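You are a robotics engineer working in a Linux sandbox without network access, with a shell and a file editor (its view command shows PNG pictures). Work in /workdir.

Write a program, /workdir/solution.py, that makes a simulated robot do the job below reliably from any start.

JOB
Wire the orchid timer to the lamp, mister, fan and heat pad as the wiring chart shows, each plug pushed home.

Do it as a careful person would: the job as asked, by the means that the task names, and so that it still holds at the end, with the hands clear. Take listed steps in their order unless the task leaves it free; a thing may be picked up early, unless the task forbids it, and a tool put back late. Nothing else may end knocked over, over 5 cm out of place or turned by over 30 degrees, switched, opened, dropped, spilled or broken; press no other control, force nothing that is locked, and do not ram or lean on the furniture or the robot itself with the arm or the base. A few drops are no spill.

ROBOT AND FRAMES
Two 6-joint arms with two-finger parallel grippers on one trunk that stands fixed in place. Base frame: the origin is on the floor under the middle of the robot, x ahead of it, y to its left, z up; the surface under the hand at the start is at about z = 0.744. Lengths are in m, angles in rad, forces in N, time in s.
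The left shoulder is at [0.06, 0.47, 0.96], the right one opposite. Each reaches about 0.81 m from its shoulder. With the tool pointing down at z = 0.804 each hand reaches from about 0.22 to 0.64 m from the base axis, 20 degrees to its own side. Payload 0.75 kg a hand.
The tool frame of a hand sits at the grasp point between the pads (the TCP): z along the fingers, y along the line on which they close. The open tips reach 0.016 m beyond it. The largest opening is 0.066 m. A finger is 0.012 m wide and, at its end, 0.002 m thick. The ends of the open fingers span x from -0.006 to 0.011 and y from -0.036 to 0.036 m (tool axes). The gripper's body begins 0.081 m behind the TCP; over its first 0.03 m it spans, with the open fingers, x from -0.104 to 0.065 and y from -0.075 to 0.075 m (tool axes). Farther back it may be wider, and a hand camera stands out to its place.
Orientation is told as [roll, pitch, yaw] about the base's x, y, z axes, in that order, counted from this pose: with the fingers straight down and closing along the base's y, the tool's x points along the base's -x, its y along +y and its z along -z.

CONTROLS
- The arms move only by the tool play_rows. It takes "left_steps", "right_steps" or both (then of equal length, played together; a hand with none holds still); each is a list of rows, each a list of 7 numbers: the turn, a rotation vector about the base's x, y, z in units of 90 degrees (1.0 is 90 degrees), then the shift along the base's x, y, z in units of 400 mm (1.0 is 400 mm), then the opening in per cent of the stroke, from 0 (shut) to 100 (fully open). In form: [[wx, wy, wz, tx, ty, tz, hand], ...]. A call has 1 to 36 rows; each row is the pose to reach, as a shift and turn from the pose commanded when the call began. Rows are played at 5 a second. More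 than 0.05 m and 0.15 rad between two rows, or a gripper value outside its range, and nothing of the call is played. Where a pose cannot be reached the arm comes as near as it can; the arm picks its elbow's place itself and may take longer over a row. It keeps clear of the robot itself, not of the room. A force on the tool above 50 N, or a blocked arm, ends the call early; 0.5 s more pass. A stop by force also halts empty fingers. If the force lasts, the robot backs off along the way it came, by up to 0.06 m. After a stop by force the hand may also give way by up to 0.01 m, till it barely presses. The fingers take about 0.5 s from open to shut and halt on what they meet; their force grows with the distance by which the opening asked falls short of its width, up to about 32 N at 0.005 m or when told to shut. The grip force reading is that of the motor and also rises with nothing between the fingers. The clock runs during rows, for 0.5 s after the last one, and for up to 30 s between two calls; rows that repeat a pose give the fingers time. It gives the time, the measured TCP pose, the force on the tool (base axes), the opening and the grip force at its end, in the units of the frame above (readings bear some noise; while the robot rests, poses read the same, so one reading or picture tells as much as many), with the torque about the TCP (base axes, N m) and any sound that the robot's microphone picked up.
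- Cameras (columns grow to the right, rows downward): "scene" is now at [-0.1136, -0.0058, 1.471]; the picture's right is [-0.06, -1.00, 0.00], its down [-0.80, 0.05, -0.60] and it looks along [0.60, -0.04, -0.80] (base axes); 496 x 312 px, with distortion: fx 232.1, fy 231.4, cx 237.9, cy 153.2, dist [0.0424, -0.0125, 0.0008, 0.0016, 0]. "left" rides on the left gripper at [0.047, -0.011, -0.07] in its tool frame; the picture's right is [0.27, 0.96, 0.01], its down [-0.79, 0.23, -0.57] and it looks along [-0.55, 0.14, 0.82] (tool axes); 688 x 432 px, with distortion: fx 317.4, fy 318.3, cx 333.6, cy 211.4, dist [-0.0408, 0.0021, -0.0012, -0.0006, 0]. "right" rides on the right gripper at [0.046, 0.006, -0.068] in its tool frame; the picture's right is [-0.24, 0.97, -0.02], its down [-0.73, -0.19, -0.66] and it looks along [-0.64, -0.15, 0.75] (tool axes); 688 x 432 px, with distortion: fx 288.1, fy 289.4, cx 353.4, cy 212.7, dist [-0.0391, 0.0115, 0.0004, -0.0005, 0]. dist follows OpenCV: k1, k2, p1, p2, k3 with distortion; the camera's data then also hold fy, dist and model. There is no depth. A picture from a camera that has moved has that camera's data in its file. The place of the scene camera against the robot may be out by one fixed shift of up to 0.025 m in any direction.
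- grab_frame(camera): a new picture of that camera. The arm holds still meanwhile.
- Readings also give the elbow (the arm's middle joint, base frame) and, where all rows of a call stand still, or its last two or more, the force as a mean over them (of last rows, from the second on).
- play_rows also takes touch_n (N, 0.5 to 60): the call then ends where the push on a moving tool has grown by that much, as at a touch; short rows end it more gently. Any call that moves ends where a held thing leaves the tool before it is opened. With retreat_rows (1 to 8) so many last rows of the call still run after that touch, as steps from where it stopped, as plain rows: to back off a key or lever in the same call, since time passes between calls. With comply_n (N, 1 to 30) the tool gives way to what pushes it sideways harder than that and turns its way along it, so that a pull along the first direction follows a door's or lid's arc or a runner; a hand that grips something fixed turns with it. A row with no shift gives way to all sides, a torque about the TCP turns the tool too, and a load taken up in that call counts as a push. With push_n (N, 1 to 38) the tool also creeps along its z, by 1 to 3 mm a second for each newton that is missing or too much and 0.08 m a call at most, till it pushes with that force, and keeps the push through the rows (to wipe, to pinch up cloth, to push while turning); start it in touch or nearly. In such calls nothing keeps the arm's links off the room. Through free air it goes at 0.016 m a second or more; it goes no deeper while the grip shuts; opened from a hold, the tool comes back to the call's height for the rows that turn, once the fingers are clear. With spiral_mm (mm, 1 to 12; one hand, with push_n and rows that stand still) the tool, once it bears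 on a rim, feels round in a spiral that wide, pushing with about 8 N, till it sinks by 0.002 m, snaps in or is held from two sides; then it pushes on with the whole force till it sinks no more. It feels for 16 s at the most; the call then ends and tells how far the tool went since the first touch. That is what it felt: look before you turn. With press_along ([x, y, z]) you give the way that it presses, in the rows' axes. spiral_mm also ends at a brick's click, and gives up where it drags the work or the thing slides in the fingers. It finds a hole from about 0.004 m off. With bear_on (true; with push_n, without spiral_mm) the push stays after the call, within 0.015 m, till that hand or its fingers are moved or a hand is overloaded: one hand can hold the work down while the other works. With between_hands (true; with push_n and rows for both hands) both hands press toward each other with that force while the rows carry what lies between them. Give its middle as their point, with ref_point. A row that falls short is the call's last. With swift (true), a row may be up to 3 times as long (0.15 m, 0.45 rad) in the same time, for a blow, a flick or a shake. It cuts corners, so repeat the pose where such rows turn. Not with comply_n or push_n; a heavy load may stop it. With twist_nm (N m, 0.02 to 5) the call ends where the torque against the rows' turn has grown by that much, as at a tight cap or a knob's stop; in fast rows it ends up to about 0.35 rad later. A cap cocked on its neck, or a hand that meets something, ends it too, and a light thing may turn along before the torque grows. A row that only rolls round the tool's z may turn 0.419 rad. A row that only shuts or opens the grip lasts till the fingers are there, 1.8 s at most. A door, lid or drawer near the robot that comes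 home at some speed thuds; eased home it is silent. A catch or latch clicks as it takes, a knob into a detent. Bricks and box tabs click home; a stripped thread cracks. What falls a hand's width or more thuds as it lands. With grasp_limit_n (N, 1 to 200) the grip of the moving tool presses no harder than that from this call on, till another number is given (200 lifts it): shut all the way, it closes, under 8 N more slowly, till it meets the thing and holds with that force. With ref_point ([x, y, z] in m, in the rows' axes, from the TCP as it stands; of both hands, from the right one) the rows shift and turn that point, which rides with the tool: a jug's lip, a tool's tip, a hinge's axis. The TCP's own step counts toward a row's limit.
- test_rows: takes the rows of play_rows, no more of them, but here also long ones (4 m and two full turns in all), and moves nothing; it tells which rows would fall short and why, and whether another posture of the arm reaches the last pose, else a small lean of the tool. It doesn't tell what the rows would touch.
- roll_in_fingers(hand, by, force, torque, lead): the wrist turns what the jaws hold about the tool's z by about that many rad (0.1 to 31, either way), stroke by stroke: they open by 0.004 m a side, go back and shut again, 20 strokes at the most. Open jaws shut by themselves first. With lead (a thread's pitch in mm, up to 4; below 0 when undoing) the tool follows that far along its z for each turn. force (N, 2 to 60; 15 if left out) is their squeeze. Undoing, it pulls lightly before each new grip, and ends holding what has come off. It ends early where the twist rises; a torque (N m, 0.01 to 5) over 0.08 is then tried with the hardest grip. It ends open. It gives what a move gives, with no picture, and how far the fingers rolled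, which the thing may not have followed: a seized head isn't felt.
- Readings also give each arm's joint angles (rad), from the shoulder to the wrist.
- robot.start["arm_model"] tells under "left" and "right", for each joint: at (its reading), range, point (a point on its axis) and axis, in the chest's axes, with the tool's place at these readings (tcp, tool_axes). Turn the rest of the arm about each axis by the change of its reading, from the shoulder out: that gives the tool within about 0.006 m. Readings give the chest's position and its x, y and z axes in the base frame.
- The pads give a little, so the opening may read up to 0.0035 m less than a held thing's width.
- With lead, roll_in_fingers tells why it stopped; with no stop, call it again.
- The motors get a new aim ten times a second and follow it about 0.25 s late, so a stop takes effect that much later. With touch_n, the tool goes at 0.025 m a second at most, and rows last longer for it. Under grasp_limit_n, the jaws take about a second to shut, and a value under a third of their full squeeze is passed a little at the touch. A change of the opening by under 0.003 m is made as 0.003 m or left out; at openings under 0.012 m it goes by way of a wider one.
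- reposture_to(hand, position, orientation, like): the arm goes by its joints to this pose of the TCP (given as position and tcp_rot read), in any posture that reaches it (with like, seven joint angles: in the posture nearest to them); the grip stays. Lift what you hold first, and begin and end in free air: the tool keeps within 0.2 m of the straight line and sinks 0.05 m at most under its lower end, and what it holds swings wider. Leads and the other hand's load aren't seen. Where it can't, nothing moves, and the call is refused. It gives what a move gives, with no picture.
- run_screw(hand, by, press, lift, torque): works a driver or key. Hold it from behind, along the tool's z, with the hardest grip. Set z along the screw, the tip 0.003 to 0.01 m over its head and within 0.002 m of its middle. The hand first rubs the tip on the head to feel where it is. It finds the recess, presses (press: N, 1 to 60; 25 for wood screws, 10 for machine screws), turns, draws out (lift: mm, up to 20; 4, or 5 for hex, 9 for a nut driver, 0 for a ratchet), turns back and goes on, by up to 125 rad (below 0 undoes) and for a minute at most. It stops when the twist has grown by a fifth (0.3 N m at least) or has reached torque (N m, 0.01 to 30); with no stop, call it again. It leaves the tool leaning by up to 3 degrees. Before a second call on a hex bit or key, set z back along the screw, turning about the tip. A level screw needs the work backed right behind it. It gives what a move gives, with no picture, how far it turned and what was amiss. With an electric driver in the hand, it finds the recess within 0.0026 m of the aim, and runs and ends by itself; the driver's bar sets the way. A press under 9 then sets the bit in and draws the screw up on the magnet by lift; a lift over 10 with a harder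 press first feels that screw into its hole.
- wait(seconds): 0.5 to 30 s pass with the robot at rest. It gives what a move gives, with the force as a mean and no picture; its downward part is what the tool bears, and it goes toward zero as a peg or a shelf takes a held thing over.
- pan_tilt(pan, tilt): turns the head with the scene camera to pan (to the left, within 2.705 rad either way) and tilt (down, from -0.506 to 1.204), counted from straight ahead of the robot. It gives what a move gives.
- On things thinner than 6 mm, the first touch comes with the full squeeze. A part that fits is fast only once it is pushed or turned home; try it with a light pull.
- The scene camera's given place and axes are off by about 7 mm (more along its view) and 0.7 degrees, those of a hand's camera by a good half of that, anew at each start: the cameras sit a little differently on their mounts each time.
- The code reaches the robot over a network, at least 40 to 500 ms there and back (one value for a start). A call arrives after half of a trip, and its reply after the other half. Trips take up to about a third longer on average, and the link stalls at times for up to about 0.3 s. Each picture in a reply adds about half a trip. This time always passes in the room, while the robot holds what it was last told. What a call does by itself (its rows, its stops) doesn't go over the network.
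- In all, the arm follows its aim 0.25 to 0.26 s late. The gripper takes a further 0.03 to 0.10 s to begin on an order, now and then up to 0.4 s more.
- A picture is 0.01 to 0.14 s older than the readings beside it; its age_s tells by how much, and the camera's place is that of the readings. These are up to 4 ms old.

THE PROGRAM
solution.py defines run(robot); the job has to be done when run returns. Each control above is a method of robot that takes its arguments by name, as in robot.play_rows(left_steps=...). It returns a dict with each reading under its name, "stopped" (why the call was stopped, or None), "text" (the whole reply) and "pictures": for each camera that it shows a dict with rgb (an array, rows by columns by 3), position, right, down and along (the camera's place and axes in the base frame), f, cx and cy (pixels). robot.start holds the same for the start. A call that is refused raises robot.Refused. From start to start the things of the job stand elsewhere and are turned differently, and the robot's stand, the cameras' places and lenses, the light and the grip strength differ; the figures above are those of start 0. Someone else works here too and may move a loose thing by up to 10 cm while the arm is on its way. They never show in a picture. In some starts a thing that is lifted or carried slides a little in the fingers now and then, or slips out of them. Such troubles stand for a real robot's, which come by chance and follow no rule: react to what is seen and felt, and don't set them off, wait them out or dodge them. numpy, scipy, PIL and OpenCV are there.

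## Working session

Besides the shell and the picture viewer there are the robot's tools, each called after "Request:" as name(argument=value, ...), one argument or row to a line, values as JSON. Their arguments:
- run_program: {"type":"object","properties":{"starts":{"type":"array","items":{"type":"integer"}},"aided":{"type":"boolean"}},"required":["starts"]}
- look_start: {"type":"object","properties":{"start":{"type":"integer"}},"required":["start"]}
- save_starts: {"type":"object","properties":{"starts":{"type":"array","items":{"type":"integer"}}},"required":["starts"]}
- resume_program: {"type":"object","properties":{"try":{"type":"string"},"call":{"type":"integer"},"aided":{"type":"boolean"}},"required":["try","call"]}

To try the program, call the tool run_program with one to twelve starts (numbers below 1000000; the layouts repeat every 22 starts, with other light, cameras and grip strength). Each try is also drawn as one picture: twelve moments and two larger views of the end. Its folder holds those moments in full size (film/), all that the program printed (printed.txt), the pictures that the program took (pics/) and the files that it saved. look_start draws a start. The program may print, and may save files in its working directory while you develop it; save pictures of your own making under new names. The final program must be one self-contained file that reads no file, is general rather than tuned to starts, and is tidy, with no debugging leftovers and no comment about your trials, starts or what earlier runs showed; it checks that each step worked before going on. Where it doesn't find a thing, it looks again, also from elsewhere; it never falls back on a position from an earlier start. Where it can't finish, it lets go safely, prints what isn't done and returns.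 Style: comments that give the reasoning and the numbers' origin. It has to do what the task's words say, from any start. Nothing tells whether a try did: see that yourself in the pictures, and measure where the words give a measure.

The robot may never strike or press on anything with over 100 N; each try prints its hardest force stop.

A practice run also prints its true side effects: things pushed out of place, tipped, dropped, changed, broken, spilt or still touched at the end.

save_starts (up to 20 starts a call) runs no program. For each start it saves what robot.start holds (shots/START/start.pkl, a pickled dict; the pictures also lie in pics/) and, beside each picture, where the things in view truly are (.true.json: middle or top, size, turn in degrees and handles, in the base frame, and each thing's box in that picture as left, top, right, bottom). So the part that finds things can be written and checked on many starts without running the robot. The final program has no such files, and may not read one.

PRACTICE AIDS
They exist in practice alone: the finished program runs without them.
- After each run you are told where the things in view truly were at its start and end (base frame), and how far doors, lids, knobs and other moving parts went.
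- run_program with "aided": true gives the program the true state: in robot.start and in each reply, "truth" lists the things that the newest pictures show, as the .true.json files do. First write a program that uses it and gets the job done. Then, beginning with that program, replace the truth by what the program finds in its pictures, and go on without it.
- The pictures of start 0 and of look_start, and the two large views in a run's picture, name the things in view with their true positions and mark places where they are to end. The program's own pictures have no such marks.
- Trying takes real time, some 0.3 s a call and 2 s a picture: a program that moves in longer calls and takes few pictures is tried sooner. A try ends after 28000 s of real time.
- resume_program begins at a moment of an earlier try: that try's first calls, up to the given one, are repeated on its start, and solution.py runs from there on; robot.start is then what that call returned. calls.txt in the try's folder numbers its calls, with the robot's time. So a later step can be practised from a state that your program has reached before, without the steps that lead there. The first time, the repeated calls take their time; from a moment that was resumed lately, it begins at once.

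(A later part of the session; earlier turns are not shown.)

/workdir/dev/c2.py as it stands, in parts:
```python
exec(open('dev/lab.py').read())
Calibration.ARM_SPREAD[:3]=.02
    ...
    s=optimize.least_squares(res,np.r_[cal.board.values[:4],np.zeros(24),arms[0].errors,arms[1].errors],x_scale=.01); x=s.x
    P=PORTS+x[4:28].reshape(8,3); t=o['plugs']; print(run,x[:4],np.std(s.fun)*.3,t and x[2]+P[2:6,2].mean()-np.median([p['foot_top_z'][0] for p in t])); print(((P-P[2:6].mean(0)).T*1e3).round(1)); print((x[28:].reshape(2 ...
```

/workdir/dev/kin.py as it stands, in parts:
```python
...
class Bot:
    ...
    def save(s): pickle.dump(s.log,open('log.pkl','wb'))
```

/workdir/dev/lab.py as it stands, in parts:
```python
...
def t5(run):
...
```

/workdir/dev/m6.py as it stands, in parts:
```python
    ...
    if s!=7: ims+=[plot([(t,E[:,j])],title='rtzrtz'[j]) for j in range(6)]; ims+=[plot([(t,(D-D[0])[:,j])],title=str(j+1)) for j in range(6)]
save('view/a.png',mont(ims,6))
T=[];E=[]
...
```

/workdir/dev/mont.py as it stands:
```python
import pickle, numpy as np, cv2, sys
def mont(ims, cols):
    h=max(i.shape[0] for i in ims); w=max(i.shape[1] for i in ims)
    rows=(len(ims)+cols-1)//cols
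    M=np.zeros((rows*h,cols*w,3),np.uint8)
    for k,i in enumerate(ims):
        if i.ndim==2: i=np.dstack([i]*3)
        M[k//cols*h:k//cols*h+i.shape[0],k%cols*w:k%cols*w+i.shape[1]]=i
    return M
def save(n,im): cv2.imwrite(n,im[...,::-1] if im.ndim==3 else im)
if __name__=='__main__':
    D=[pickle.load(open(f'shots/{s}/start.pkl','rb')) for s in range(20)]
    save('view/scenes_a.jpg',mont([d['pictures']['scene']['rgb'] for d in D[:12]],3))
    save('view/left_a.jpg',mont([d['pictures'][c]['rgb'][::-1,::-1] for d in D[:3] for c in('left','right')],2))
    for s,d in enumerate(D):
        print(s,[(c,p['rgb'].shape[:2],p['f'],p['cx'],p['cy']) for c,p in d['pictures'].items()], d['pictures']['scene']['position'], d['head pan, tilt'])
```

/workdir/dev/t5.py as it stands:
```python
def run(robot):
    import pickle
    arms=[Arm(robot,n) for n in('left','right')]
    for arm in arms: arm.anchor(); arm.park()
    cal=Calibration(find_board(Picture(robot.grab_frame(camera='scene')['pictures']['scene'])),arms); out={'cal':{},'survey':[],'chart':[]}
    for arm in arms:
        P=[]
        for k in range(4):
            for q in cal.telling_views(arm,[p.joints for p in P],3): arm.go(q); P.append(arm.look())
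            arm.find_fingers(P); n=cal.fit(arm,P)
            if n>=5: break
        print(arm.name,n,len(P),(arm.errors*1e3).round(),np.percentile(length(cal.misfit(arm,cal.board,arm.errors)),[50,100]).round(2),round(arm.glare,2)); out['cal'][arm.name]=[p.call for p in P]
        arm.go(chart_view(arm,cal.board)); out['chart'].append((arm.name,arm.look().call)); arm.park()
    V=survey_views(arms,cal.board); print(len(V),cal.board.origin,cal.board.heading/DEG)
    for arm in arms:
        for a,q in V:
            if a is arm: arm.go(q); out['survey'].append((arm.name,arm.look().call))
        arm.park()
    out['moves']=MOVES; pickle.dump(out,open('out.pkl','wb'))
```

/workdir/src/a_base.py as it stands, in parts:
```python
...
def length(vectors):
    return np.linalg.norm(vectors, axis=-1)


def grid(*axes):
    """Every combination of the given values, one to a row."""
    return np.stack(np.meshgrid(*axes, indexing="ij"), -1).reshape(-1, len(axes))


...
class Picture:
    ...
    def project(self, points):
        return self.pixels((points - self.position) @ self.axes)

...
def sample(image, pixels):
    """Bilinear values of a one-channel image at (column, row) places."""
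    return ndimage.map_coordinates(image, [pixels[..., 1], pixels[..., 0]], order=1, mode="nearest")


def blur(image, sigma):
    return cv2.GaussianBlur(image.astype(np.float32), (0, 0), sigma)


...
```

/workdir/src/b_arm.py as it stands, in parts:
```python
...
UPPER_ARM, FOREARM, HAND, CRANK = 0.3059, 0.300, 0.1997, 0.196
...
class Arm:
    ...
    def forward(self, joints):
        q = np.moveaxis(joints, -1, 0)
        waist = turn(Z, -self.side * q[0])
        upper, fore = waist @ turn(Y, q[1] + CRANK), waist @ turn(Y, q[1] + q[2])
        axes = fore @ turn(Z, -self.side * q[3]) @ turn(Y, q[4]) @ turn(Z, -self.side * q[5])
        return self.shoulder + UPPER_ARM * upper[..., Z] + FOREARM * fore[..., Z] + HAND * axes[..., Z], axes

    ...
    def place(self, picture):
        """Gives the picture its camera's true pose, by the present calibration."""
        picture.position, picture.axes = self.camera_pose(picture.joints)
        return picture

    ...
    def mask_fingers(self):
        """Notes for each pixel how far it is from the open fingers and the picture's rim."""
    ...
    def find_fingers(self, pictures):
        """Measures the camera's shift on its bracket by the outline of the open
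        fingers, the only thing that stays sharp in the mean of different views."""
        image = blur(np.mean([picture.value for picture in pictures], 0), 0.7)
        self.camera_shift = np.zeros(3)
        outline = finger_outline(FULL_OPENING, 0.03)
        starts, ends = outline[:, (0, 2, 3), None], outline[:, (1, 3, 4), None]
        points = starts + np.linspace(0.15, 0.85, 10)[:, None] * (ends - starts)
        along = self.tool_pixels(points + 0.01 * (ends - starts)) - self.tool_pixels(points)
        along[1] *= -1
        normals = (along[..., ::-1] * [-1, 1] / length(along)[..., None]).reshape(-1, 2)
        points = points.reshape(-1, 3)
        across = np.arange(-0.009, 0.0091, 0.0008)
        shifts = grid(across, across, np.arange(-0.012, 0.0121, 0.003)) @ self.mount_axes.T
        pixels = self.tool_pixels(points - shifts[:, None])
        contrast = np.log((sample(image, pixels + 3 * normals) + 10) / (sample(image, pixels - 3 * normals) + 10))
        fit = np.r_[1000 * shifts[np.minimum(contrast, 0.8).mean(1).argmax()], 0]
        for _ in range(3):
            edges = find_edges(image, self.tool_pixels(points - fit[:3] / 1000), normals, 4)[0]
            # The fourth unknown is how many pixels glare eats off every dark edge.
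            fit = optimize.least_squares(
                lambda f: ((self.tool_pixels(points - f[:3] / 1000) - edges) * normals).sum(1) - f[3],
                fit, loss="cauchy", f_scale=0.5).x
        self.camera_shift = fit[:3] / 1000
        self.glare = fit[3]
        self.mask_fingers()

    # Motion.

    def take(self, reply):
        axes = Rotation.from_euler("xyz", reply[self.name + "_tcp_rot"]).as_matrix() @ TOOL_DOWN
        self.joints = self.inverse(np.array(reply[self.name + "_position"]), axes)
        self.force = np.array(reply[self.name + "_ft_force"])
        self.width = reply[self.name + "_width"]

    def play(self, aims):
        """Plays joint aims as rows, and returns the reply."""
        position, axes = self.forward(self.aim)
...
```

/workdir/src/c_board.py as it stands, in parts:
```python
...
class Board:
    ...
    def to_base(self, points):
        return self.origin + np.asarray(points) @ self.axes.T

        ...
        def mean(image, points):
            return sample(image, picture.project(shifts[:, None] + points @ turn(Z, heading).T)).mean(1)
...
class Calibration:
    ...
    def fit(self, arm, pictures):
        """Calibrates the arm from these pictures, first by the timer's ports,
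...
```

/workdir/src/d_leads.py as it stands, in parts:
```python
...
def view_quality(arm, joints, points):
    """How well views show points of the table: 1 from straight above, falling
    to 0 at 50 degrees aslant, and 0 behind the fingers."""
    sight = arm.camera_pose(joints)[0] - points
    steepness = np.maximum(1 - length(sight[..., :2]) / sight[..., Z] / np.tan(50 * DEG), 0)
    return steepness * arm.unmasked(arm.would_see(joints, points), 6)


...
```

Request:
run_program(
  starts=[2,3,4,5,6,10,13,14,18,21],
  aided=true,
)

```text
start 2: the program ran to its end; ended at 110 s after 45 calls; force stops 0; side effects: none; picture: runs/010_start2/film.png
truly, at the start (base frame, m): black lead middle [0.311, 0.118, 0.736]; barrel plug middle [0.266, 0.235, 0.74], turned -179.0 degrees; barrel plug middle [0.394, 0.226, 0.74], turned 152.0 degrees; black lead middle [0.29, -0.064, 0.737]; barrel plug middle [0.365, 0.0, 0.74], turned 97.0 degrees; barrel plug middle [0.435, -0.125, 0.74], turned 69.0 degrees; black lead middle [0.339, -0.078, 0.736]; barrel plug middle [0.462, -0.085, 0.74], turned 68.0 degrees; barrel plug middle [0.432, -0.159, 0.74], turned 68.0 degrees; black lead middle [0.373, -0.188, 0.736]; barrel plug middle [0.508, -0.206, 0.74], turned 69.0 degrees; barrel plug middle [0.45, -0.263, 0.74], turned 62.0 degrees; perch middle [0.286, 0.378, 0.752], turned -101.0 degrees; perch middle [0.296, 0.431, 0.752], turned -101.0 degrees; ant moat middle [0.416, 0.417, 0.743], turned 68.0 degrees; perch block middle [0.315, 0.454, 0.743], turned -101.0 degrees
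truly, at the end (base frame, m): black lead middle [0.311, 0.118, 0.736]; barrel plug middle [0.266, 0.235, 0.74], turned -179.0 degrees; barrel plug middle [0.394, 0.226, 0.74], turned 152.0 degrees; black lead middle [0.29, -0.064, 0.737]; barrel plug middle [0.365, 0.0, 0.74], turned 97.0 degrees; barrel plug middle [0.435, -0.125, 0.74], turned 69.0 degrees; black lead middle [0.339, -0.078, 0.736]; barrel plug middle [0.462, -0.085, 0.74], turned 68.0 degrees; barrel plug middle [0.432, -0.159, 0.74], turned 68.0 degrees; black lead middle [0.373, -0.188, 0.736]; barrel plug middle [0.508, -0.206, 0.74], turned 69.0 degrees; barrel plug middle [0.45, -0.263, 0.74], turned 62.0 degrees; perch middle [0.296, 0.431, 0.752], turned -101.0 degrees; perch middle [0.306, 0.483, 0.752], turned -101.0 degrees; perch middle [0.286, 0.378, 0.752], turned -101.0 degrees; perch block middle [0.315, 0.454, 0.743], turned -101.0 degrees
left 6 6 [ 0. -4. -6. -8. 28.  9.  3.  2. -7.  1. -5. -0.] [0.09 0.24] 0.21
right 6 6 [-10.  -8.   1.  44.  -2.  19.   2.  -1.   1.  -4.  -6.   0.] [0.22 0.48] 0.46
4 [ 0.5154 -0.0104  0.7706] 7.253375841144239

start 3: the program ran to its end; ended at 99 s after 45 calls; force stops 0; side effects: none; picture: runs/010_start3/film.png
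truly, at the start (base frame, m): black lead middle [0.35, 0.408, 0.74]; barrel plug middle [0.37, 0.556, 0.745], turned 162.0 degrees; barrel plug middle [0.447, 0.453, 0.745], turned 162.0 degrees; black lead middle [0.312, 0.197, 0.74]; barrel plug middle [0.399, 0.279, 0.745], turned 107.0 degrees; barrel plug middle [0.436, 0.203, 0.745], turned 135.0 degrees; black lead middle [0.304, 0.051, 0.74]; barrel plug middle [0.425, 0.076, 0.745], turned 93.0 degrees; barrel plug middle [0.415, 0.043, 0.745], turned 96.0 degrees; black lead middle [0.421, -0.155, 0.74]; barrel plug middle [0.54, -0.115, 0.745], turned 92.0 degrees; barrel plug middle [0.534, -0.218, 0.745], turned 71.0 degrees; perch middle [0.221, 0.531, 0.757], turned -102.0 degrees; ant moat middle [0.405, 0.572, 0.747], turned 111.0 degrees; perch middle [0.233, 0.584, 0.757], turned -102.0 degrees; perch block middle [0.252, 0.608, 0.748], turned -102.0 degrees
truly, at the end (base frame, m): black lead middle [0.35, 0.408, 0.74]; barrel plug middle [0.37, 0.556, 0.745], turned 162.0 degrees; barrel plug middle [0.447, 0.453, 0.745], turned 162.0 degrees; black lead middle [0.312, 0.197, 0.74]; barrel plug middle [0.399, 0.279, 0.745], turned 107.0 degrees; barrel plug middle [0.436, 0.203, 0.745], turned 135.0 degrees; black lead middle [0.304, 0.051, 0.74]; barrel plug middle [0.425, 0.076, 0.745], turned 93.0 degrees; barrel plug middle [0.415, 0.043, 0.745], turned 96.0 degrees; black lead middle [0.421, -0.155, 0.74]; barrel plug middle [0.54, -0.115, 0.745], turned 92.0 degrees; barrel plug middle [0.534, -0.218, 0.745], turned 71.0 degrees; perch middle [0.221, 0.531, 0.757], turned -102.0 degrees; perch middle [0.233, 0.584, 0.757], turned -102.0 degrees; perch block middle [0.252, 0.608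, 0.748], turned -102.0 degrees; perch middle [0.245, 0.637, 0.757], turned -102.0 degrees
left 6 6 [  0.   4.   3. -52.  20. -14.   1.   4.  -2.   1.   3.   0.] [0.19 0.63] 0.08
right 6 6 [-18.  -6.  -3.  75.  -2.  31.   1.   5.   0.  -6.  -3.   1.] [0.29 1.24] 0.09
4 [0.5308 0.1735 0.774 ] 13.663551361043982

start 4: the program ran to its end; ended at 98 s after 47 calls; force stops 0; side effects: none; picture: runs/010_start4/film.png
truly, at the start (base frame, m): black lead middle [0.391, 0.191, 0.733]; barrel plug middle [0.514, 0.166, 0.736], turned 58.0 degrees; barrel plug middle [0.473, 0.111, 0.736], turned 68.0 degrees; black lead middle [0.32, -0.034, 0.734]; barrel plug middle [0.389, 0.068, 0.736], turned 121.0 degrees; barrel plug middle [0.46, -0.047, 0.736], turned 99.0 degrees; black lead middle [0.361, -0.03, 0.733]; barrel plug middle [0.486, 0.024, 0.736], turned 95.0 degrees; barrel plug middle [0.449, -0.141, 0.736], turned 53.0 degrees; black lead middle [0.28, -0.367, 0.733]; barrel plug middle [0.326, -0.257, 0.736], turned 157.0 degrees; barrel plug middle [0.405, -0.334, 0.736], turned 125.0 degrees; perch middle [0.365, 0.363, 0.751], turned -112.0 degrees; perch middle [0.386, 0.418, 0.751], turned -112.0 degrees
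truly, at the end (base frame, m): black lead middle [0.391, 0.191, 0.733]; barrel plug middle [0.514, 0.166, 0.736], turned 58.0 degrees; barrel plug middle [0.473, 0.111, 0.736], turned 68.0 degrees; black lead middle [0.32, -0.034, 0.734]; barrel plug middle [0.389, 0.068, 0.736], turned 121.0 degrees; barrel plug middle [0.46, -0.047, 0.736], turned 99.0 degrees; black lead middle [0.361, -0.03, 0.733]; barrel plug middle [0.486, 0.024, 0.736], turned 95.0 degrees; barrel plug middle [0.449, -0.141, 0.736], turned 53.0 degrees; black lead middle [0.28, -0.367, 0.733]; barrel plug middle [0.326, -0.257, 0.736], turned 157.0 degrees; barrel plug middle [0.405, -0.334, 0.736], turned 125.0 degrees; perch middle [0.386, 0.418, 0.751], turned -112.0 degrees; perch middle [0.365, 0.363, 0.751], turned -112.0 degrees; perch middle [0.408, 0.472, 0.751], turned -112.0 degrees; perch block middle [0.411, 0.439, 0.741], turned -112.0 degrees
left 6 6 [-1. -9. -4. -7.  9. 49. -2. -1.  3. -4. -4. -0.] [0.08 0.31] 0.52
right 6 6 [ 13.   0.  -8. -17. -22. -10.  -2.   4.   2.   1.  -4.  -0.] [0.23 0.75] 0.47
5 [ 0.5271 -0.0963  0.7679] -8.050713166001144

start 5: the program ran to its end; ended at 97 s after 47 calls; force stops 0; side effects: none; picture: runs/010_start5/film.png
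truly, at the start (base frame, m): black lead middle [0.365, 0.346, 0.75]; barrel plug middle [0.463, 0.441, 0.754], turned 123.0 degrees; barrel plug middle [0.489, 0.285, 0.754], turned 78.0 degrees; black lead middle [0.372, 0.19, 0.75]; barrel plug middle [0.502, 0.166, 0.754], turned 69.0 degrees; barrel plug middle [0.458, 0.146, 0.754], turned 100.0 degrees; black lead middle [0.365, -0.048, 0.75]; barrel plug middle [0.465, 0.024, 0.754], turned 107.0 degrees; barrel plug middle [0.488, -0.052, 0.754], turned 107.0 degrees; black lead middle [0.322, -0.148, 0.751]; barrel plug middle [0.396, -0.029, 0.754], turned 136.0 degrees; barrel plug middle [0.454, -0.185, 0.754], turned 85.0 degrees; perch middle [0.315, 0.485, 0.768], turned -105.0 degrees; perch middle [0.33, 0.542, 0.768], turned -105.0 degrees; perch block middle [0.352, 0.567, 0.758], turned -105.0 degrees; perch middle [0.345, 0.599, 0.768], turned -105.0 degrees
truly, at the end (base frame, m): black lead middle [0.365, 0.346, 0.75]; barrel plug middle [0.463, 0.441, 0.754], turned 123.0 degrees; barrel plug middle [0.489, 0.285, 0.754], turned 78.0 degrees; black lead middle [0.372, 0.19, 0.75]; barrel plug middle [0.502, 0.166, 0.754], turned 69.0 degrees; barrel plug middle [0.458, 0.146, 0.754], turned 100.0 degrees; black lead middle [0.365, -0.048, 0.75]; barrel plug middle [0.465, 0.024, 0.754], turned 107.0 degrees; barrel plug middle [0.488, -0.052, 0.754], turned 107.0 degrees; black lead middle [0.322, -0.148, 0.751]; barrel plug middle [0.396, -0.029, 0.754], turned 136.0 degrees; barrel plug middle [0.454, -0.185, 0.754], turned 85.0 degrees; perch middle [0.315, 0.485, 0.768], turned -105.0 degrees; perch middle [0.33, 0.542, 0.768], turned -105.0 degrees; perch middle [0.345, 0.599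, 0.768], turned -105.0 degrees; perch block middle [0.352, 0.567, 0.758], turned -105.0 degrees
left 6 6 [-3.  1. -1. 23.  4.  2. -2. -1. 10.  2.  8. -0.] [0.13 0.6 ] 0.34
right 6 6 [-13.  -5.   3.  38.  -6. -11.   5.   3.   0.  -2.  -4.   0.] [0.21 0.57] 0.33
5 [0.5333 0.1233 0.7831] 5.667773075748209

start 6: the program ran to its end; ended at 111 s after 51 calls; force stops 0; side effects: none; picture: runs/010_start6/film.png
truly, at the start (base frame, m): black lead middle [0.347, 0.095, 0.749]; barrel plug middle [0.447, 0.09, 0.753], turned 63.0 degrees; barrel plug middle [0.47, 0.056, 0.753], turned 89.0 degrees; black lead middle [0.36, -0.023, 0.749]; barrel plug middle [0.494, -0.012, 0.753], turned 69.0 degrees; barrel plug middle [0.445, -0.083, 0.753], turned 94.0 degrees; black lead middle [0.293, -0.139, 0.749]; barrel plug middle [0.414, -0.152, 0.753], turned 49.0 degrees; barrel plug middle [0.351, -0.267, 0.753], turned 49.0 degrees; black lead middle [0.302, -0.403, 0.749]; barrel plug middle [0.383, -0.303, 0.753], turned 128.0 degrees; barrel plug middle [0.43, -0.406, 0.753], turned 103.0 degrees; perch middle [0.488, 0.328, 0.766], turned -114.0 degrees; wiring chart middle [0.788, -0.203, 0.882], turned -106.0 degrees; perch middle [0.51, 0.379, 0.766], turned -114.0 degrees
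truly, at the end (base frame, m): black lead middle [0.347, 0.095, 0.749]; barrel plug middle [0.447, 0.09, 0.753], turned 63.0 degrees; barrel plug middle [0.47, 0.056, 0.753], turned 89.0 degrees; black lead middle [0.36, -0.023, 0.749]; barrel plug middle [0.494, -0.012, 0.753], turned 69.0 degrees; barrel plug middle [0.445, -0.083, 0.753], turned 94.0 degrees; black lead middle [0.293, -0.139, 0.749]; barrel plug middle [0.414, -0.152, 0.753], turned 49.0 degrees; barrel plug middle [0.351, -0.267, 0.753], turned 49.0 degrees; black lead middle [0.302, -0.403, 0.749]; barrel plug middle [0.383, -0.303, 0.753], turned 128.0 degrees; barrel plug middle [0.43, -0.406, 0.753], turned 103.0 degrees; perch middle [0.488, 0.328, 0.766], turned -114.0 degrees; perch middle [0.51, 0.379, 0.766], turned -114.0 degrees; perch middle [0.532, 0.43, 0.766], turned -114.0 degrees; perch block middle [0.534, 0.398, 0.757], turned -114.0 degrees
left 6 6 [  0.  -6.   6.   8.  -2. -47.  -5.   1.   0.  -1.  -1.   0.] [0.14 0.36] 0.16
right 6 6 [ 15.   1. -11. -25. -11. -30.  -1.   5.   7.   1.   2.  -0.] [0.12 0.28] 0.52
7 [ 0.5333 -0.1649  0.785 ] -14.150064392026762

start 10: the program ran to its end; ended at 107 s after 47 calls; force stops 0; side effects: none; picture: runs/010_start10/film.png
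truly, at the start (base frame, m): black lead middle [0.333, 0.33, 0.743]; barrel plug middle [0.465, 0.325, 0.747], turned 70.0 degrees; barrel plug middle [0.391, 0.215, 0.747], turned 28.0 degrees; black lead middle [0.312, 0.073, 0.743]; barrel plug middle [0.374, 0.153, 0.747], turned 91.0 degrees; barrel plug middle [0.463, 0.056, 0.747], turned 98.0 degrees; black lead middle [0.302, -0.114, 0.743]; barrel plug middle [0.387, -0.043, 0.747], turned 94.0 degrees; barrel plug middle [0.417, -0.079, 0.747], turned 127.0 degrees; black lead middle [0.305, -0.236, 0.744]; barrel plug middle [0.398, -0.249, 0.747], turned 37.0 degrees; barrel plug middle [0.38, -0.363, 0.747], turned 40.0 degrees; perch middle [0.369, 0.485, 0.761], turned -141.0 degrees
truly, at the end (base frame, m): black lead middle [0.333, 0.33, 0.743]; barrel plug middle [0.465, 0.325, 0.747], turned 70.0 degrees; barrel plug middle [0.391, 0.215, 0.747], turned 28.0 degrees; black lead middle [0.312, 0.073, 0.743]; barrel plug middle [0.374, 0.153, 0.747], turned 91.0 degrees; barrel plug middle [0.463, 0.056, 0.747], turned 98.0 degrees; black lead middle [0.302, -0.114, 0.743]; barrel plug middle [0.387, -0.043, 0.747], turned 94.0 degrees; barrel plug middle [0.417, -0.079, 0.747], turned 127.0 degrees; black lead middle [0.305, -0.236, 0.744]; barrel plug middle [0.398, -0.249, 0.747], turned 37.0 degrees; barrel plug middle [0.38, -0.363, 0.747], turned 40.0 degrees; perch middle [0.369, 0.485, 0.761], turned -141.0 degrees; perch middle [0.414, 0.521, 0.761], turned -141.0 degrees; perch block middle [0.445, 0.528, 0.752], turned -141.0 degrees; perch middle [0.458, 0.558, 0.761], turned -141.0 degrees
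left 6 6 [ -0.  -7.  -2. -31.   6.   1.   5.   2.  -2.  -6.   2.   0.] [0.07 0.22] 0.41
right 6 6 [-12.  -4.   5.  51. -34.  22.  -3.   2.   5.  -1.  -2.   0.] [0.25 0.7 ] -0.12
5 [ 0.5164 -0.0361  0.7753] -8.56240815350735

start 13: the program ran to its end; ended at 107 s after 49 calls; force stops 0; side effects: none; picture: runs/010_start13/film.png
truly, at the start (base frame, m): black lead middle [0.362, 0.17, 0.752]; barrel plug middle [0.41, 0.301, 0.754], turned 152.0 degrees; barrel plug middle [0.441, 0.226, 0.754], turned 163.0 degrees; black lead middle [0.367, 0.156, 0.75]; barrel plug middle [0.456, 0.096, 0.754], turned 39.0 degrees; barrel plug middle [0.452, 0.065, 0.754], turned 50.0 degrees; black lead middle [0.361, -0.091, 0.75]; barrel plug middle [0.481, -0.094, 0.754], turned 71.0 degrees; barrel plug middle [0.453, -0.179, 0.754], turned 64.0 degrees; black lead middle [0.277, -0.169, 0.75]; barrel plug middle [0.397, -0.226, 0.754], turned 23.0 degrees; barrel plug middle [0.292, -0.293, 0.754], turned 41.0 degrees; perch middle [0.352, 0.467, 0.767], turned -125.0 degrees
truly, at the end (base frame, m): black lead middle [0.362, 0.17, 0.752]; barrel plug middle [0.41, 0.301, 0.754], turned 152.0 degrees; barrel plug middle [0.441, 0.226, 0.754], turned 163.0 degrees; black lead middle [0.367, 0.156, 0.75]; barrel plug middle [0.456, 0.096, 0.754], turned 39.0 degrees; barrel plug middle [0.452, 0.065, 0.754], turned 50.0 degrees; black lead middle [0.361, -0.091, 0.75]; barrel plug middle [0.481, -0.094, 0.754], turned 71.0 degrees; barrel plug middle [0.453, -0.179, 0.754], turned 64.0 degrees; black lead middle [0.277, -0.169, 0.75]; barrel plug middle [0.397, -0.226, 0.754], turned 23.0 degrees; barrel plug middle [0.292, -0.293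, 0.754], turned 41.0 degrees; perch middle [0.352, 0.467, 0.767], turned -125.0 degrees; perch middle [0.385, 0.513, 0.767], turned -125.0 degrees; perch block middle [0.413, 0.528, 0.758], turned -125.0 degrees; perch middle [0.418, 0.56, 0.767], turned -125.0 degrees
left 6 6 [-3.  1.  2. -4. -6. -1.  6.  1. -5. -0. -2. -0.] [0.09 0.23] 0.62
right 6 6 [  5.   3.  -2.  13. -41.  21.   1.   2.  -1.  -8.   1.   0.] [0.14 0.49] 0.09
6 [ 0.5292 -0.0088  0.7806] -4.174442528401861

start 14: the program ran to its end; ended at 105 s after 47 calls; force stops 0; side effects: none; picture: runs/010_start14/film.png
truly, at the start (base frame, m): black lead middle [0.28, 0.232, 0.733]; barrel plug middle [0.41, 0.246, 0.737], turned 74.0 degrees; barrel plug middle [0.363, 0.135, 0.737], turned 54.0 degrees; black lead middle [0.318, -0.018, 0.736]; barrel plug middle [0.411, 0.014, 0.737], turned 92.0 degrees; barrel plug middle [0.418, 0.045, 0.738], turned 133.0 degrees; black lead middle [0.384, -0.189, 0.733]; barrel plug middle [0.477, -0.127, 0.737], turned 107.0 degrees; barrel plug middle [0.509, -0.182, 0.737], turned 117.0 degrees; black lead middle [0.379, -0.327, 0.733]; barrel plug middle [0.478, -0.255, 0.737], turned 116.0 degrees; barrel plug middle [0.474, -0.278, 0.737], turned 133.0 degrees
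truly, at the end (base frame, m): black lead middle [0.28, 0.232, 0.733]; barrel plug middle [0.41, 0.246, 0.737], turned 74.0 degrees; barrel plug middle [0.363, 0.135, 0.737], turned 54.0 degrees; black lead middle [0.318, -0.018, 0.736]; barrel plug middle [0.411, 0.014, 0.737], turned 92.0 degrees; barrel plug middle [0.418, 0.045, 0.738], turned 133.0 degrees; black lead middle [0.384, -0.189, 0.733]; barrel plug middle [0.477, -0.127, 0.737], turned 107.0 degrees; barrel plug middle [0.509, -0.182, 0.737], turned 117.0 degrees; black lead middle [0.379, -0.327, 0.733]; barrel plug middle [0.478, -0.255, 0.737], turned 116.0 degrees; barrel plug middle [0.474, -0.278, 0.737], turned 133.0 degrees; perch middle [0.364, 0.468, 0.749], turned -81.0 degrees; perch middle [0.372, 0.415, 0.749], turned -81.0 degrees; perch middle [0.356, 0.52, 0.749], turned -81.0 degrees; perch block middle [0.374, 0.496, 0.741], turned -81.0 degrees
left 6 6 [ -5.   4.   0.  57. -45.  -4.  -4.   3.   3.   2.   1.  -0.] [0.13 0.68] 0.5
right 6 6 [-13.  -3.   6.  -4.  11. -31.   1.   4.   1.  -5.  -8.  -0.] [0.21 0.86] 0.1
5 [ 0.5261 -0.0424  0.7647] 4.7454652051616835

start 18: the program ran to its end; ended at 91 s after 47 calls; force stops 0; side effects: none; picture: runs/010_start18/film.png
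truly, at the start (base frame, m): black lead middle [0.294, 0.257, 0.737]; barrel plug middle [0.384, 0.376, 0.741], turned 121.0 degrees; barrel plug middle [0.418, 0.204, 0.741], turned 104.0 degrees; black lead middle [0.34, 0.131, 0.737]; barrel plug middle [0.46, 0.179, 0.741], turned 96.0 degrees; barrel plug middle [0.447, 0.067, 0.741], turned 54.0 degrees; black lead middle [0.293, -0.072, 0.738]; barrel plug middle [0.414, -0.086, 0.741], turned 103.0 degrees; barrel plug middle [0.396, -0.063, 0.741], turned 98.0 degrees; black lead middle [0.294, -0.143, 0.737]; barrel plug middle [0.397, -0.133, 0.741], turned 44.0 degrees; barrel plug middle [0.389, -0.242, 0.741], turned 28.0 degrees; perch middle [0.315, 0.467, 0.754], turned -76.0 degrees; ant moat middle [0.533, 0.44, 0.743], turned 111.0 degrees
truly, at the end (base frame, m): black lead middle [0.294, 0.257, 0.737]; barrel plug middle [0.384, 0.376, 0.741], turned 121.0 degrees; barrel plug middle [0.418, 0.204, 0.741], turned 104.0 degrees; black lead middle [0.34, 0.131, 0.737]; barrel plug middle [0.46, 0.179, 0.741], turned 96.0 degrees; barrel plug middle [0.447, 0.067, 0.741], turned 54.0 degrees; black lead middle [0.293, -0.072, 0.738]; barrel plug middle [0.414, -0.086, 0.741], turned 103.0 degrees; barrel plug middle [0.396, -0.063, 0.741], turned 98.0 degrees; black lead middle [0.294, -0.143, 0.737]; barrel plug middle [0.397, -0.133, 0.741], turned 44.0 degrees; barrel plug middle [0.389, -0.242, 0.741], turned 28.0 degrees; perch middle [0.315, 0.467, 0.754], turned -76.0 degrees; perch middle [0.301, 0.524, 0.754], turned -76.0 degrees; perch middle [0.287, 0.58, 0.754], turned -76.0 degrees; perch block middle [0.308, 0.556, 0.745], turned -76.0 degrees
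left 6 6 [ -5.  -2.   9.   3.  49. -36.  -6.   2.   6.  -2.  -4.   0.] [0.17 0.46] -0.71
right 6 6 [  4.  -1.   7.  -7.  44. -75.  -4.   1.   7.  -2.  -4.  -1.] [0.28 1.15] 0.11
5 [ 0.481  -0.003   0.7688] -0.6779386661970384

start 21: the program ran to its end; ended at 104 s after 47 calls; force stops 0; side effects: none; picture: runs/010_start21/film.png
truly, at the start (base frame, m): black lead middle [0.262, 0.227, 0.738]; barrel plug middle [0.386, 0.187, 0.743], turned 67.0 degrees; barrel plug middle [0.288, 0.1, 0.743], turned 11.0 degrees; black lead middle [0.311, 0.075, 0.74]; barrel plug middle [0.419, 0.159, 0.743], turned 101.0 degrees; barrel plug middle [0.424, -0.028, 0.743], turned 70.0 degrees; black lead middle [0.417, -0.01, 0.738]; barrel plug middle [0.512, 0.034, 0.743], turned 44.0 degrees; barrel plug middle [0.528, -0.096, 0.743], turned 43.0 degrees; black lead middle [0.419, -0.379, 0.738]; barrel plug middle [0.411, -0.238, 0.743], turned 163.0 degrees; barrel plug middle [0.522, -0.315, 0.743], turned 159.0 degrees; perch middle [0.34, 0.496, 0.754], turned -71.0 degrees; perch middle [0.323, 0.545, 0.754], turned -71.0 degrees; ant moat middle [0.433, 0.543, 0.744], turned 107.0 degrees; perch block middle [0.327, 0.574, 0.745], turned -71.0 degrees
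truly, at the end (base frame, m): black lead middle [0.262, 0.227, 0.738]; barrel plug middle [0.386, 0.187, 0.743], turned 67.0 degrees; barrel plug middle [0.288, 0.1, 0.743], turned 11.0 degrees; black lead middle [0.311, 0.075, 0.74]; barrel plug middle [0.419, 0.159, 0.743], turned 101.0 degrees; barrel plug middle [0.424, -0.028, 0.743], turned 70.0 degrees; black lead middle [0.417, -0.01, 0.738]; barrel plug middle [0.512, 0.034, 0.743], turned 44.0 degrees; barrel plug middle [0.528, -0.096, 0.743], turned 43.0 degrees; black lead middle [0.419, -0.379, 0.738]; barrel plug middle [0.411, -0.238, 0.743], turned 163.0 degrees; barrel plug middle [0.522, -0.315, 0.743], turned 159.0 degrees; perch middle [0.34, 0.496, 0.754], turned -71.0 degrees; perch middle [0.323, 0.545, 0.754], turned -71.0 degrees; perch middle [0.305, 0.594, 0.754], turned -71.0 degrees; perch block middle [0.327, 0.574, 0.745], turned -71.0 degrees
left 6 6 [ -4.   3.   4.  -6.  -0. -11.   0.   3.  -0.   1.  -1.  -0.] [0.14 0.65] 0.47
right 6 6 [-7. -3.  3. 13. 27. -4.  5.  2. -4. -4.  3.  0.] [0.23 0.52] 0.17
5 [0.5231 0.042  0.7711] 6.437679180762821
```

```bash
cd /workdir
cat > dev/c3.py <<'E'
exec(open('dev/lab.py').read())
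ims=[]; C={}
for run in sorted(glob.glob('runs/009*')+glob.glob('runs/010*')):
    R,arms,cal,o=t5(run); b=cal.board
    for a in arms: a.robot=None
    C[int(run.split('start')[1])]=(arms,cal,o)
    xs,ys=np.arange(.0,-.44,-.002),np.arange(.52,-.52,-.002); G=b.to_base(grid(xs,ys,[-.032])).reshape(len(xs),len(ys),3)
    Q=np.array([view_quality(a,p.joints,G) for a,p in o['survey']]); I=np.array([cv2.remap(p.rgb,a.place(p).project(G).astype(np.float32),None,1) for a,p in o['survey']])
    im=np.take_along_axis(I,Q.argmax(0)[None,...,None],0)[0].copy(); im[Q.max(0)==0]=(0,0,255); cv2.putText(im,run[9:],(5,210),0,.5,(255,0,0)); ims.append(im)
    print(run,len(o['plugs']),round(b.origin[2]-np.median([p['foot_top_z'][0] for p in o['plugs']]),4),b.values[4:],o['plugs'][0]['size'])
pickle.dump(C,open('dev/t5.pkl','wb'))
save('view/a.png',mont(ims,3))
E
python3 dev/c3.py
```

```text
runs/009_start1 8 0.0328 [0.9739 0.002 ] [0.013, 0.013, 0.044]
runs/009_start8 8 0.0326 [0.9857 0.0021] [0.013, 0.013, 0.044]
runs/009_start9 8 0.0357 [1.0251 0.0014] [0.014, 0.014, 0.046]
runs/010_start10 8 0.0343 [0.9985 0.0015] [0.013, 0.013, 0.045]
runs/010_start13 8 0.0336 [1.0024 0.0018] [0.013, 0.013, 0.045]
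runs/010_start14 8 0.0337 [0.982  0.0029] [0.013, 0.013, 0.044]
runs/010_start18 8 0.0348 [1.0311 0.001 ] [0.014, 0.014, 0.047]
runs/010_start2 8 0.0376 [1.0102 0.0015] [0.013, 0.013, 0.046]
runs/010_start21 8 0.0351 [1.0411 0.0003] [0.014, 0.014, 0.047]
runs/010_start3 8 0.036 [1.0377 0.0002] [0.014, 0.014, 0.047]
runs/010_start4 8 0.0379 [0.9765 0.0023] [0.013, 0.013, 0.044]
runs/010_start5 8 0.0361 [1.0492 0.0001] [0.014, 0.014, 0.047]
runs/010_start6 8 0.038 [0.9982 0.002 ] [0.013, 0.013, 0.045]
```

View /workdir/view/a.png

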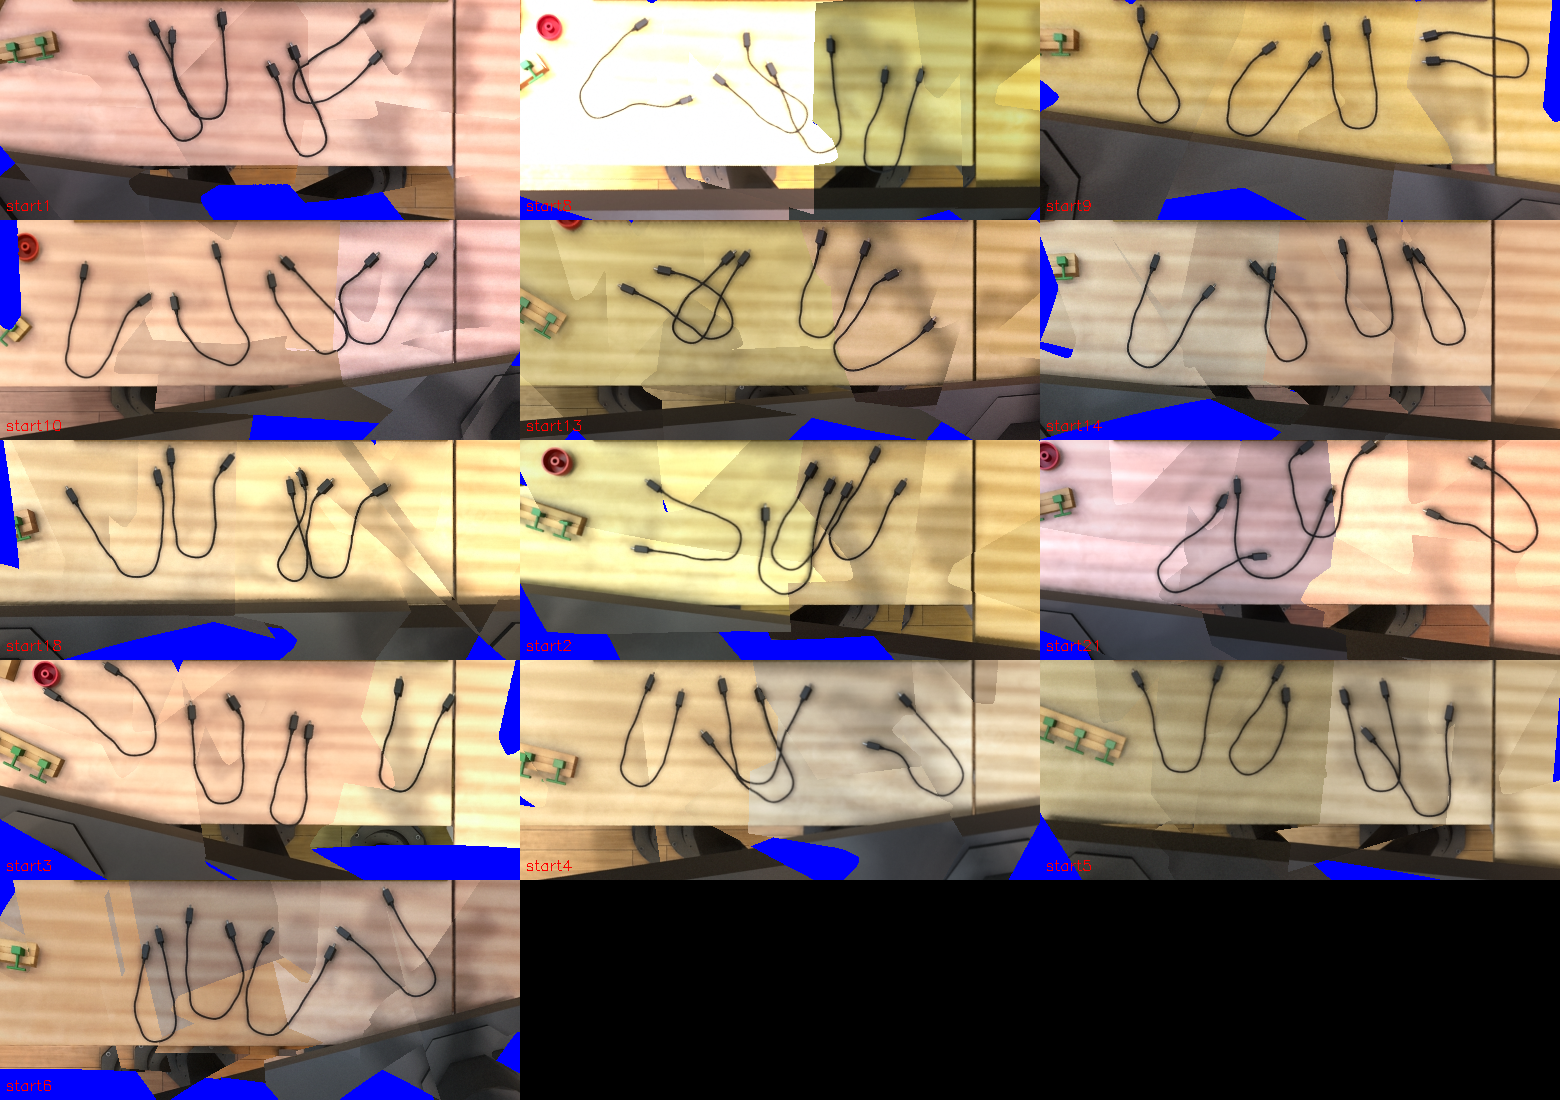

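```bash
cd /workdir
python3 - <<'E'
exec(open('dev/lab.py').read())
L=pickle.load(open('runs/008_start0/log.pkl','rb'))
for i in(159,160,161,199,200,202,236,237,238):
    n,k,r=L[i]; h='left' if 'left_steps' in k else 'right'; print(i,n,(np.array(k[h+'_steps'])[-1,3:6]*400).round(),len(k[h+'_steps']),((r['cmd'][h][0]-r[h+'_position'])*1e3).round(),r[h+'_position'],r[h+'_ft_force'],r['time'],r['stopped'])
C=pickle.load(open('dev/t5.pkl','rb'))
for j in range(6):
    out=[]
    for s,(arms,cal,o) in C.items():
        for a in arms:
            M=[m for m in o['moves'] if m[0]==a.name and abs(m[3][j])==1 and abs(m[7][j])>.008]; q=np.array([m[5] for m in M]); lag=np.array([m[4]-m[5] for m in M])[:,j]*1e3; sg=np.array([m[3][j] for m in M])
            p,R=a.forward(q); rad=length((p-.12*R[:,:,2]-a.shoulder)[:,:2]); el=UPPER_ARM*np.sin(q[:,1]+CRANK)
            g={1:(rad*.6+el*.4)/.3,2:(rad-el)/.3}.get(j,np.ones(len(q))); A=np.c_[g,sg*(g*.7+.3)]; x=np.linalg.lstsq(A,lag,rcond=None)[0]; A0=np.c_[g*0+1,sg]; x0=np.linalg.lstsq(A0,lag,rcond=None)[0]
            out.append([*x,np.std(A@x-lag),np.std(A0@x0-lag)])
    out=np.array(out); print(j,out.mean(0).round(1),out.std(0).round(1),out.min(0).round(1),out.max(0).round(1))
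E
```

```text
159 play_rows:push [ 7. -9. -2.] 2 [ 59. -42.  30.] [0.4961, -0.0757, 0.7879] [-27.6, -6.0, -3.2] 212.4 None
160 play_rows:push [ 9. -8.  2.] 2 [ 65. -49.  32.] [0.4992, -0.0759, 0.7879] [-29.7, -7.4, -4.2] 213.5 None
161 play_rows:push [10. -8.  3.] 2 [0. 0. 0.] [0.4995, -0.0761, 0.7879] [-0.7, -2.3, 1.5] 215.0 stopped in row 2 (right hand): the arm was blocked; the commanded pose is now the measured one
199 play_rows:push [8. 6. 3.] 2 [69. 48. 36.] [0.5214, 0.0588, 0.8021] [-41.3, 17.4, -0.4] 267.3 None
200 play_rows:push [8. 6. 7.] 2 [75. 53. 43.] [0.5233, 0.0592, 0.8023] [-36.4, 11.0, -3.4] 268.4 None
202 play_rows: [-71. -56. -28.] 6 [0. 0. 0.] [0.5216, 0.0559, 0.8004] [0.8, 0.4, 2.9] 271.7 stopped in row 6 (left hand): the arm was blocked; the commanded pose is now the measured one
236 play_rows:push [3. 3. 1.] 2 [28. 19.  9.] [0.5272, 0.1895, 0.7956] [-34.7, 12.5, 1.7] 322.1 None
237 play_rows:push [4. 4. 1.] 2 [32. 22. 10.] [0.5274, 0.1896, 0.7956] [-42.7, 15.3, 2.5] 323.2 None
238 play_rows:push [5. 4. 3.] 2 [0. 0. 0.] [0.5267, 0.1884, 0.7958] [-11.6, 6.3, 4.9] 324.3 stopped in row 2 (left hand): the force on the tool passed its limit at 50 N (the readings are from after the stop); the commanded pose is now the measured one
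0 [-0.2  2.7  2.4  2.4] [0.8 0.8 0.8 0.8] [-2.3  1.4  1.4  1.4] [1.4 4.2 4.4 4.4]
1 [-16.2  12.9   2.3   6. ] [1.  0.9 0.6 1.6] [-18.2  11.5   1.2   3.6] [-13.7  14.8   3.6   9.6]
2 [-8.1  7.9  3.4  3.4] [1.2 1.5 1.3 1.3] [-10.    4.8   1.6   1.7] [-5.6 10.   6.8  6.9]
3 [-0.8  4.6  4.3  4.3] [1.1 1.6 1.1 1.1] [-3.   1.3  2.6  2.6] [1.5 7.5 7.8 7.8]
4 [-0.7  4.7  3.2  3.2] [1.1 1.3 0.9 0.9] [-2.9  1.   1.5  1.5] [0.9 6.9 5.  5. ]
5 [-0.   3.4  4.9  4.9] [1.5 1.5 1.3 1.3] [-3.4  0.9  2.8  2.8] [2.  6.9 7.9 7.9]
```

```bash
cd /workdir && python3 - <<'E'
s=open('src/b_arm.py').read()
s=s.replace('''        self.glare = fit[3]
        self.mask_fingers()
''','''        self.glare = fit[3]
        self.mask_fingers()
        # The leads catch more light than the fingers do.
        self.black = 1.5 * np.median(pictures[0].rgb[self.free_view == 0], 0)

    def darkness(self, picture, distance):
        """For each pixel, how far it is from the colour of its surroundings toward
        black: 0 on the table, 1 on a lead. Patches over 5 cm wide count as surroundings."""
        span = int(0.025 * picture.focal[0] / distance) * 2 + 1
        ground = cv2.morphologyEx(blur(picture.rgb, 1), cv2.MORPH_CLOSE, np.ones((span, span), np.uint8))
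        depth = np.maximum(ground - self.black, 0)
        return ((ground - picture.rgb) * depth).sum(2) / ((depth * depth).sum(2) + 500)
''')
open('src/b_arm.py','w').write(s)
E
python3 dev/c3.py >/dev/null; python3 - <<'E'
exec(open('dev/lab.py').read())
C=pickle.load(open('dev/t5.pkl','rb')); ims=[]
for s,(y0,y1) in [(8,(.2,-.2)),(4,(.2,-.2)),(14,(.13,-.27)),(3,(.52,.12)),(21,(.1,-.3)),(2,(.1,-.3))]:
    arms,cal,o=C[s]; b=cal.board
    xs,ys=np.arange(.0,-.36,-.001),y0-np.arange(400)*.001; G=b.to_base(grid(xs,ys,[-.032])).reshape(len(xs),len(ys),3)
    Q=np.array([view_quality(a,p.joints,G) for a,p in o['survey']]); I=np.array([cv2.remap(p.rgb,a.place(p).project(G).astype(np.float32),None,1) for a,p in o['survey']])
    D=np.array([sample(a.darkness(p,.35),p.project(G)) for a,p in o['survey']])
    ims+=[np.take_along_axis(I,Q.argmax(0)[None,...,None],0)[0],cv2.applyColorMap((np.clip(np.take_along_axis(D,Q.argmax(0)[None],0)[0],0,1)*255).astype(np.uint8),cv2.COLORMAP_JET)[...,::-1]]
save('view/a.png',mont(ims,4))
E
```

```text
(no output)
```

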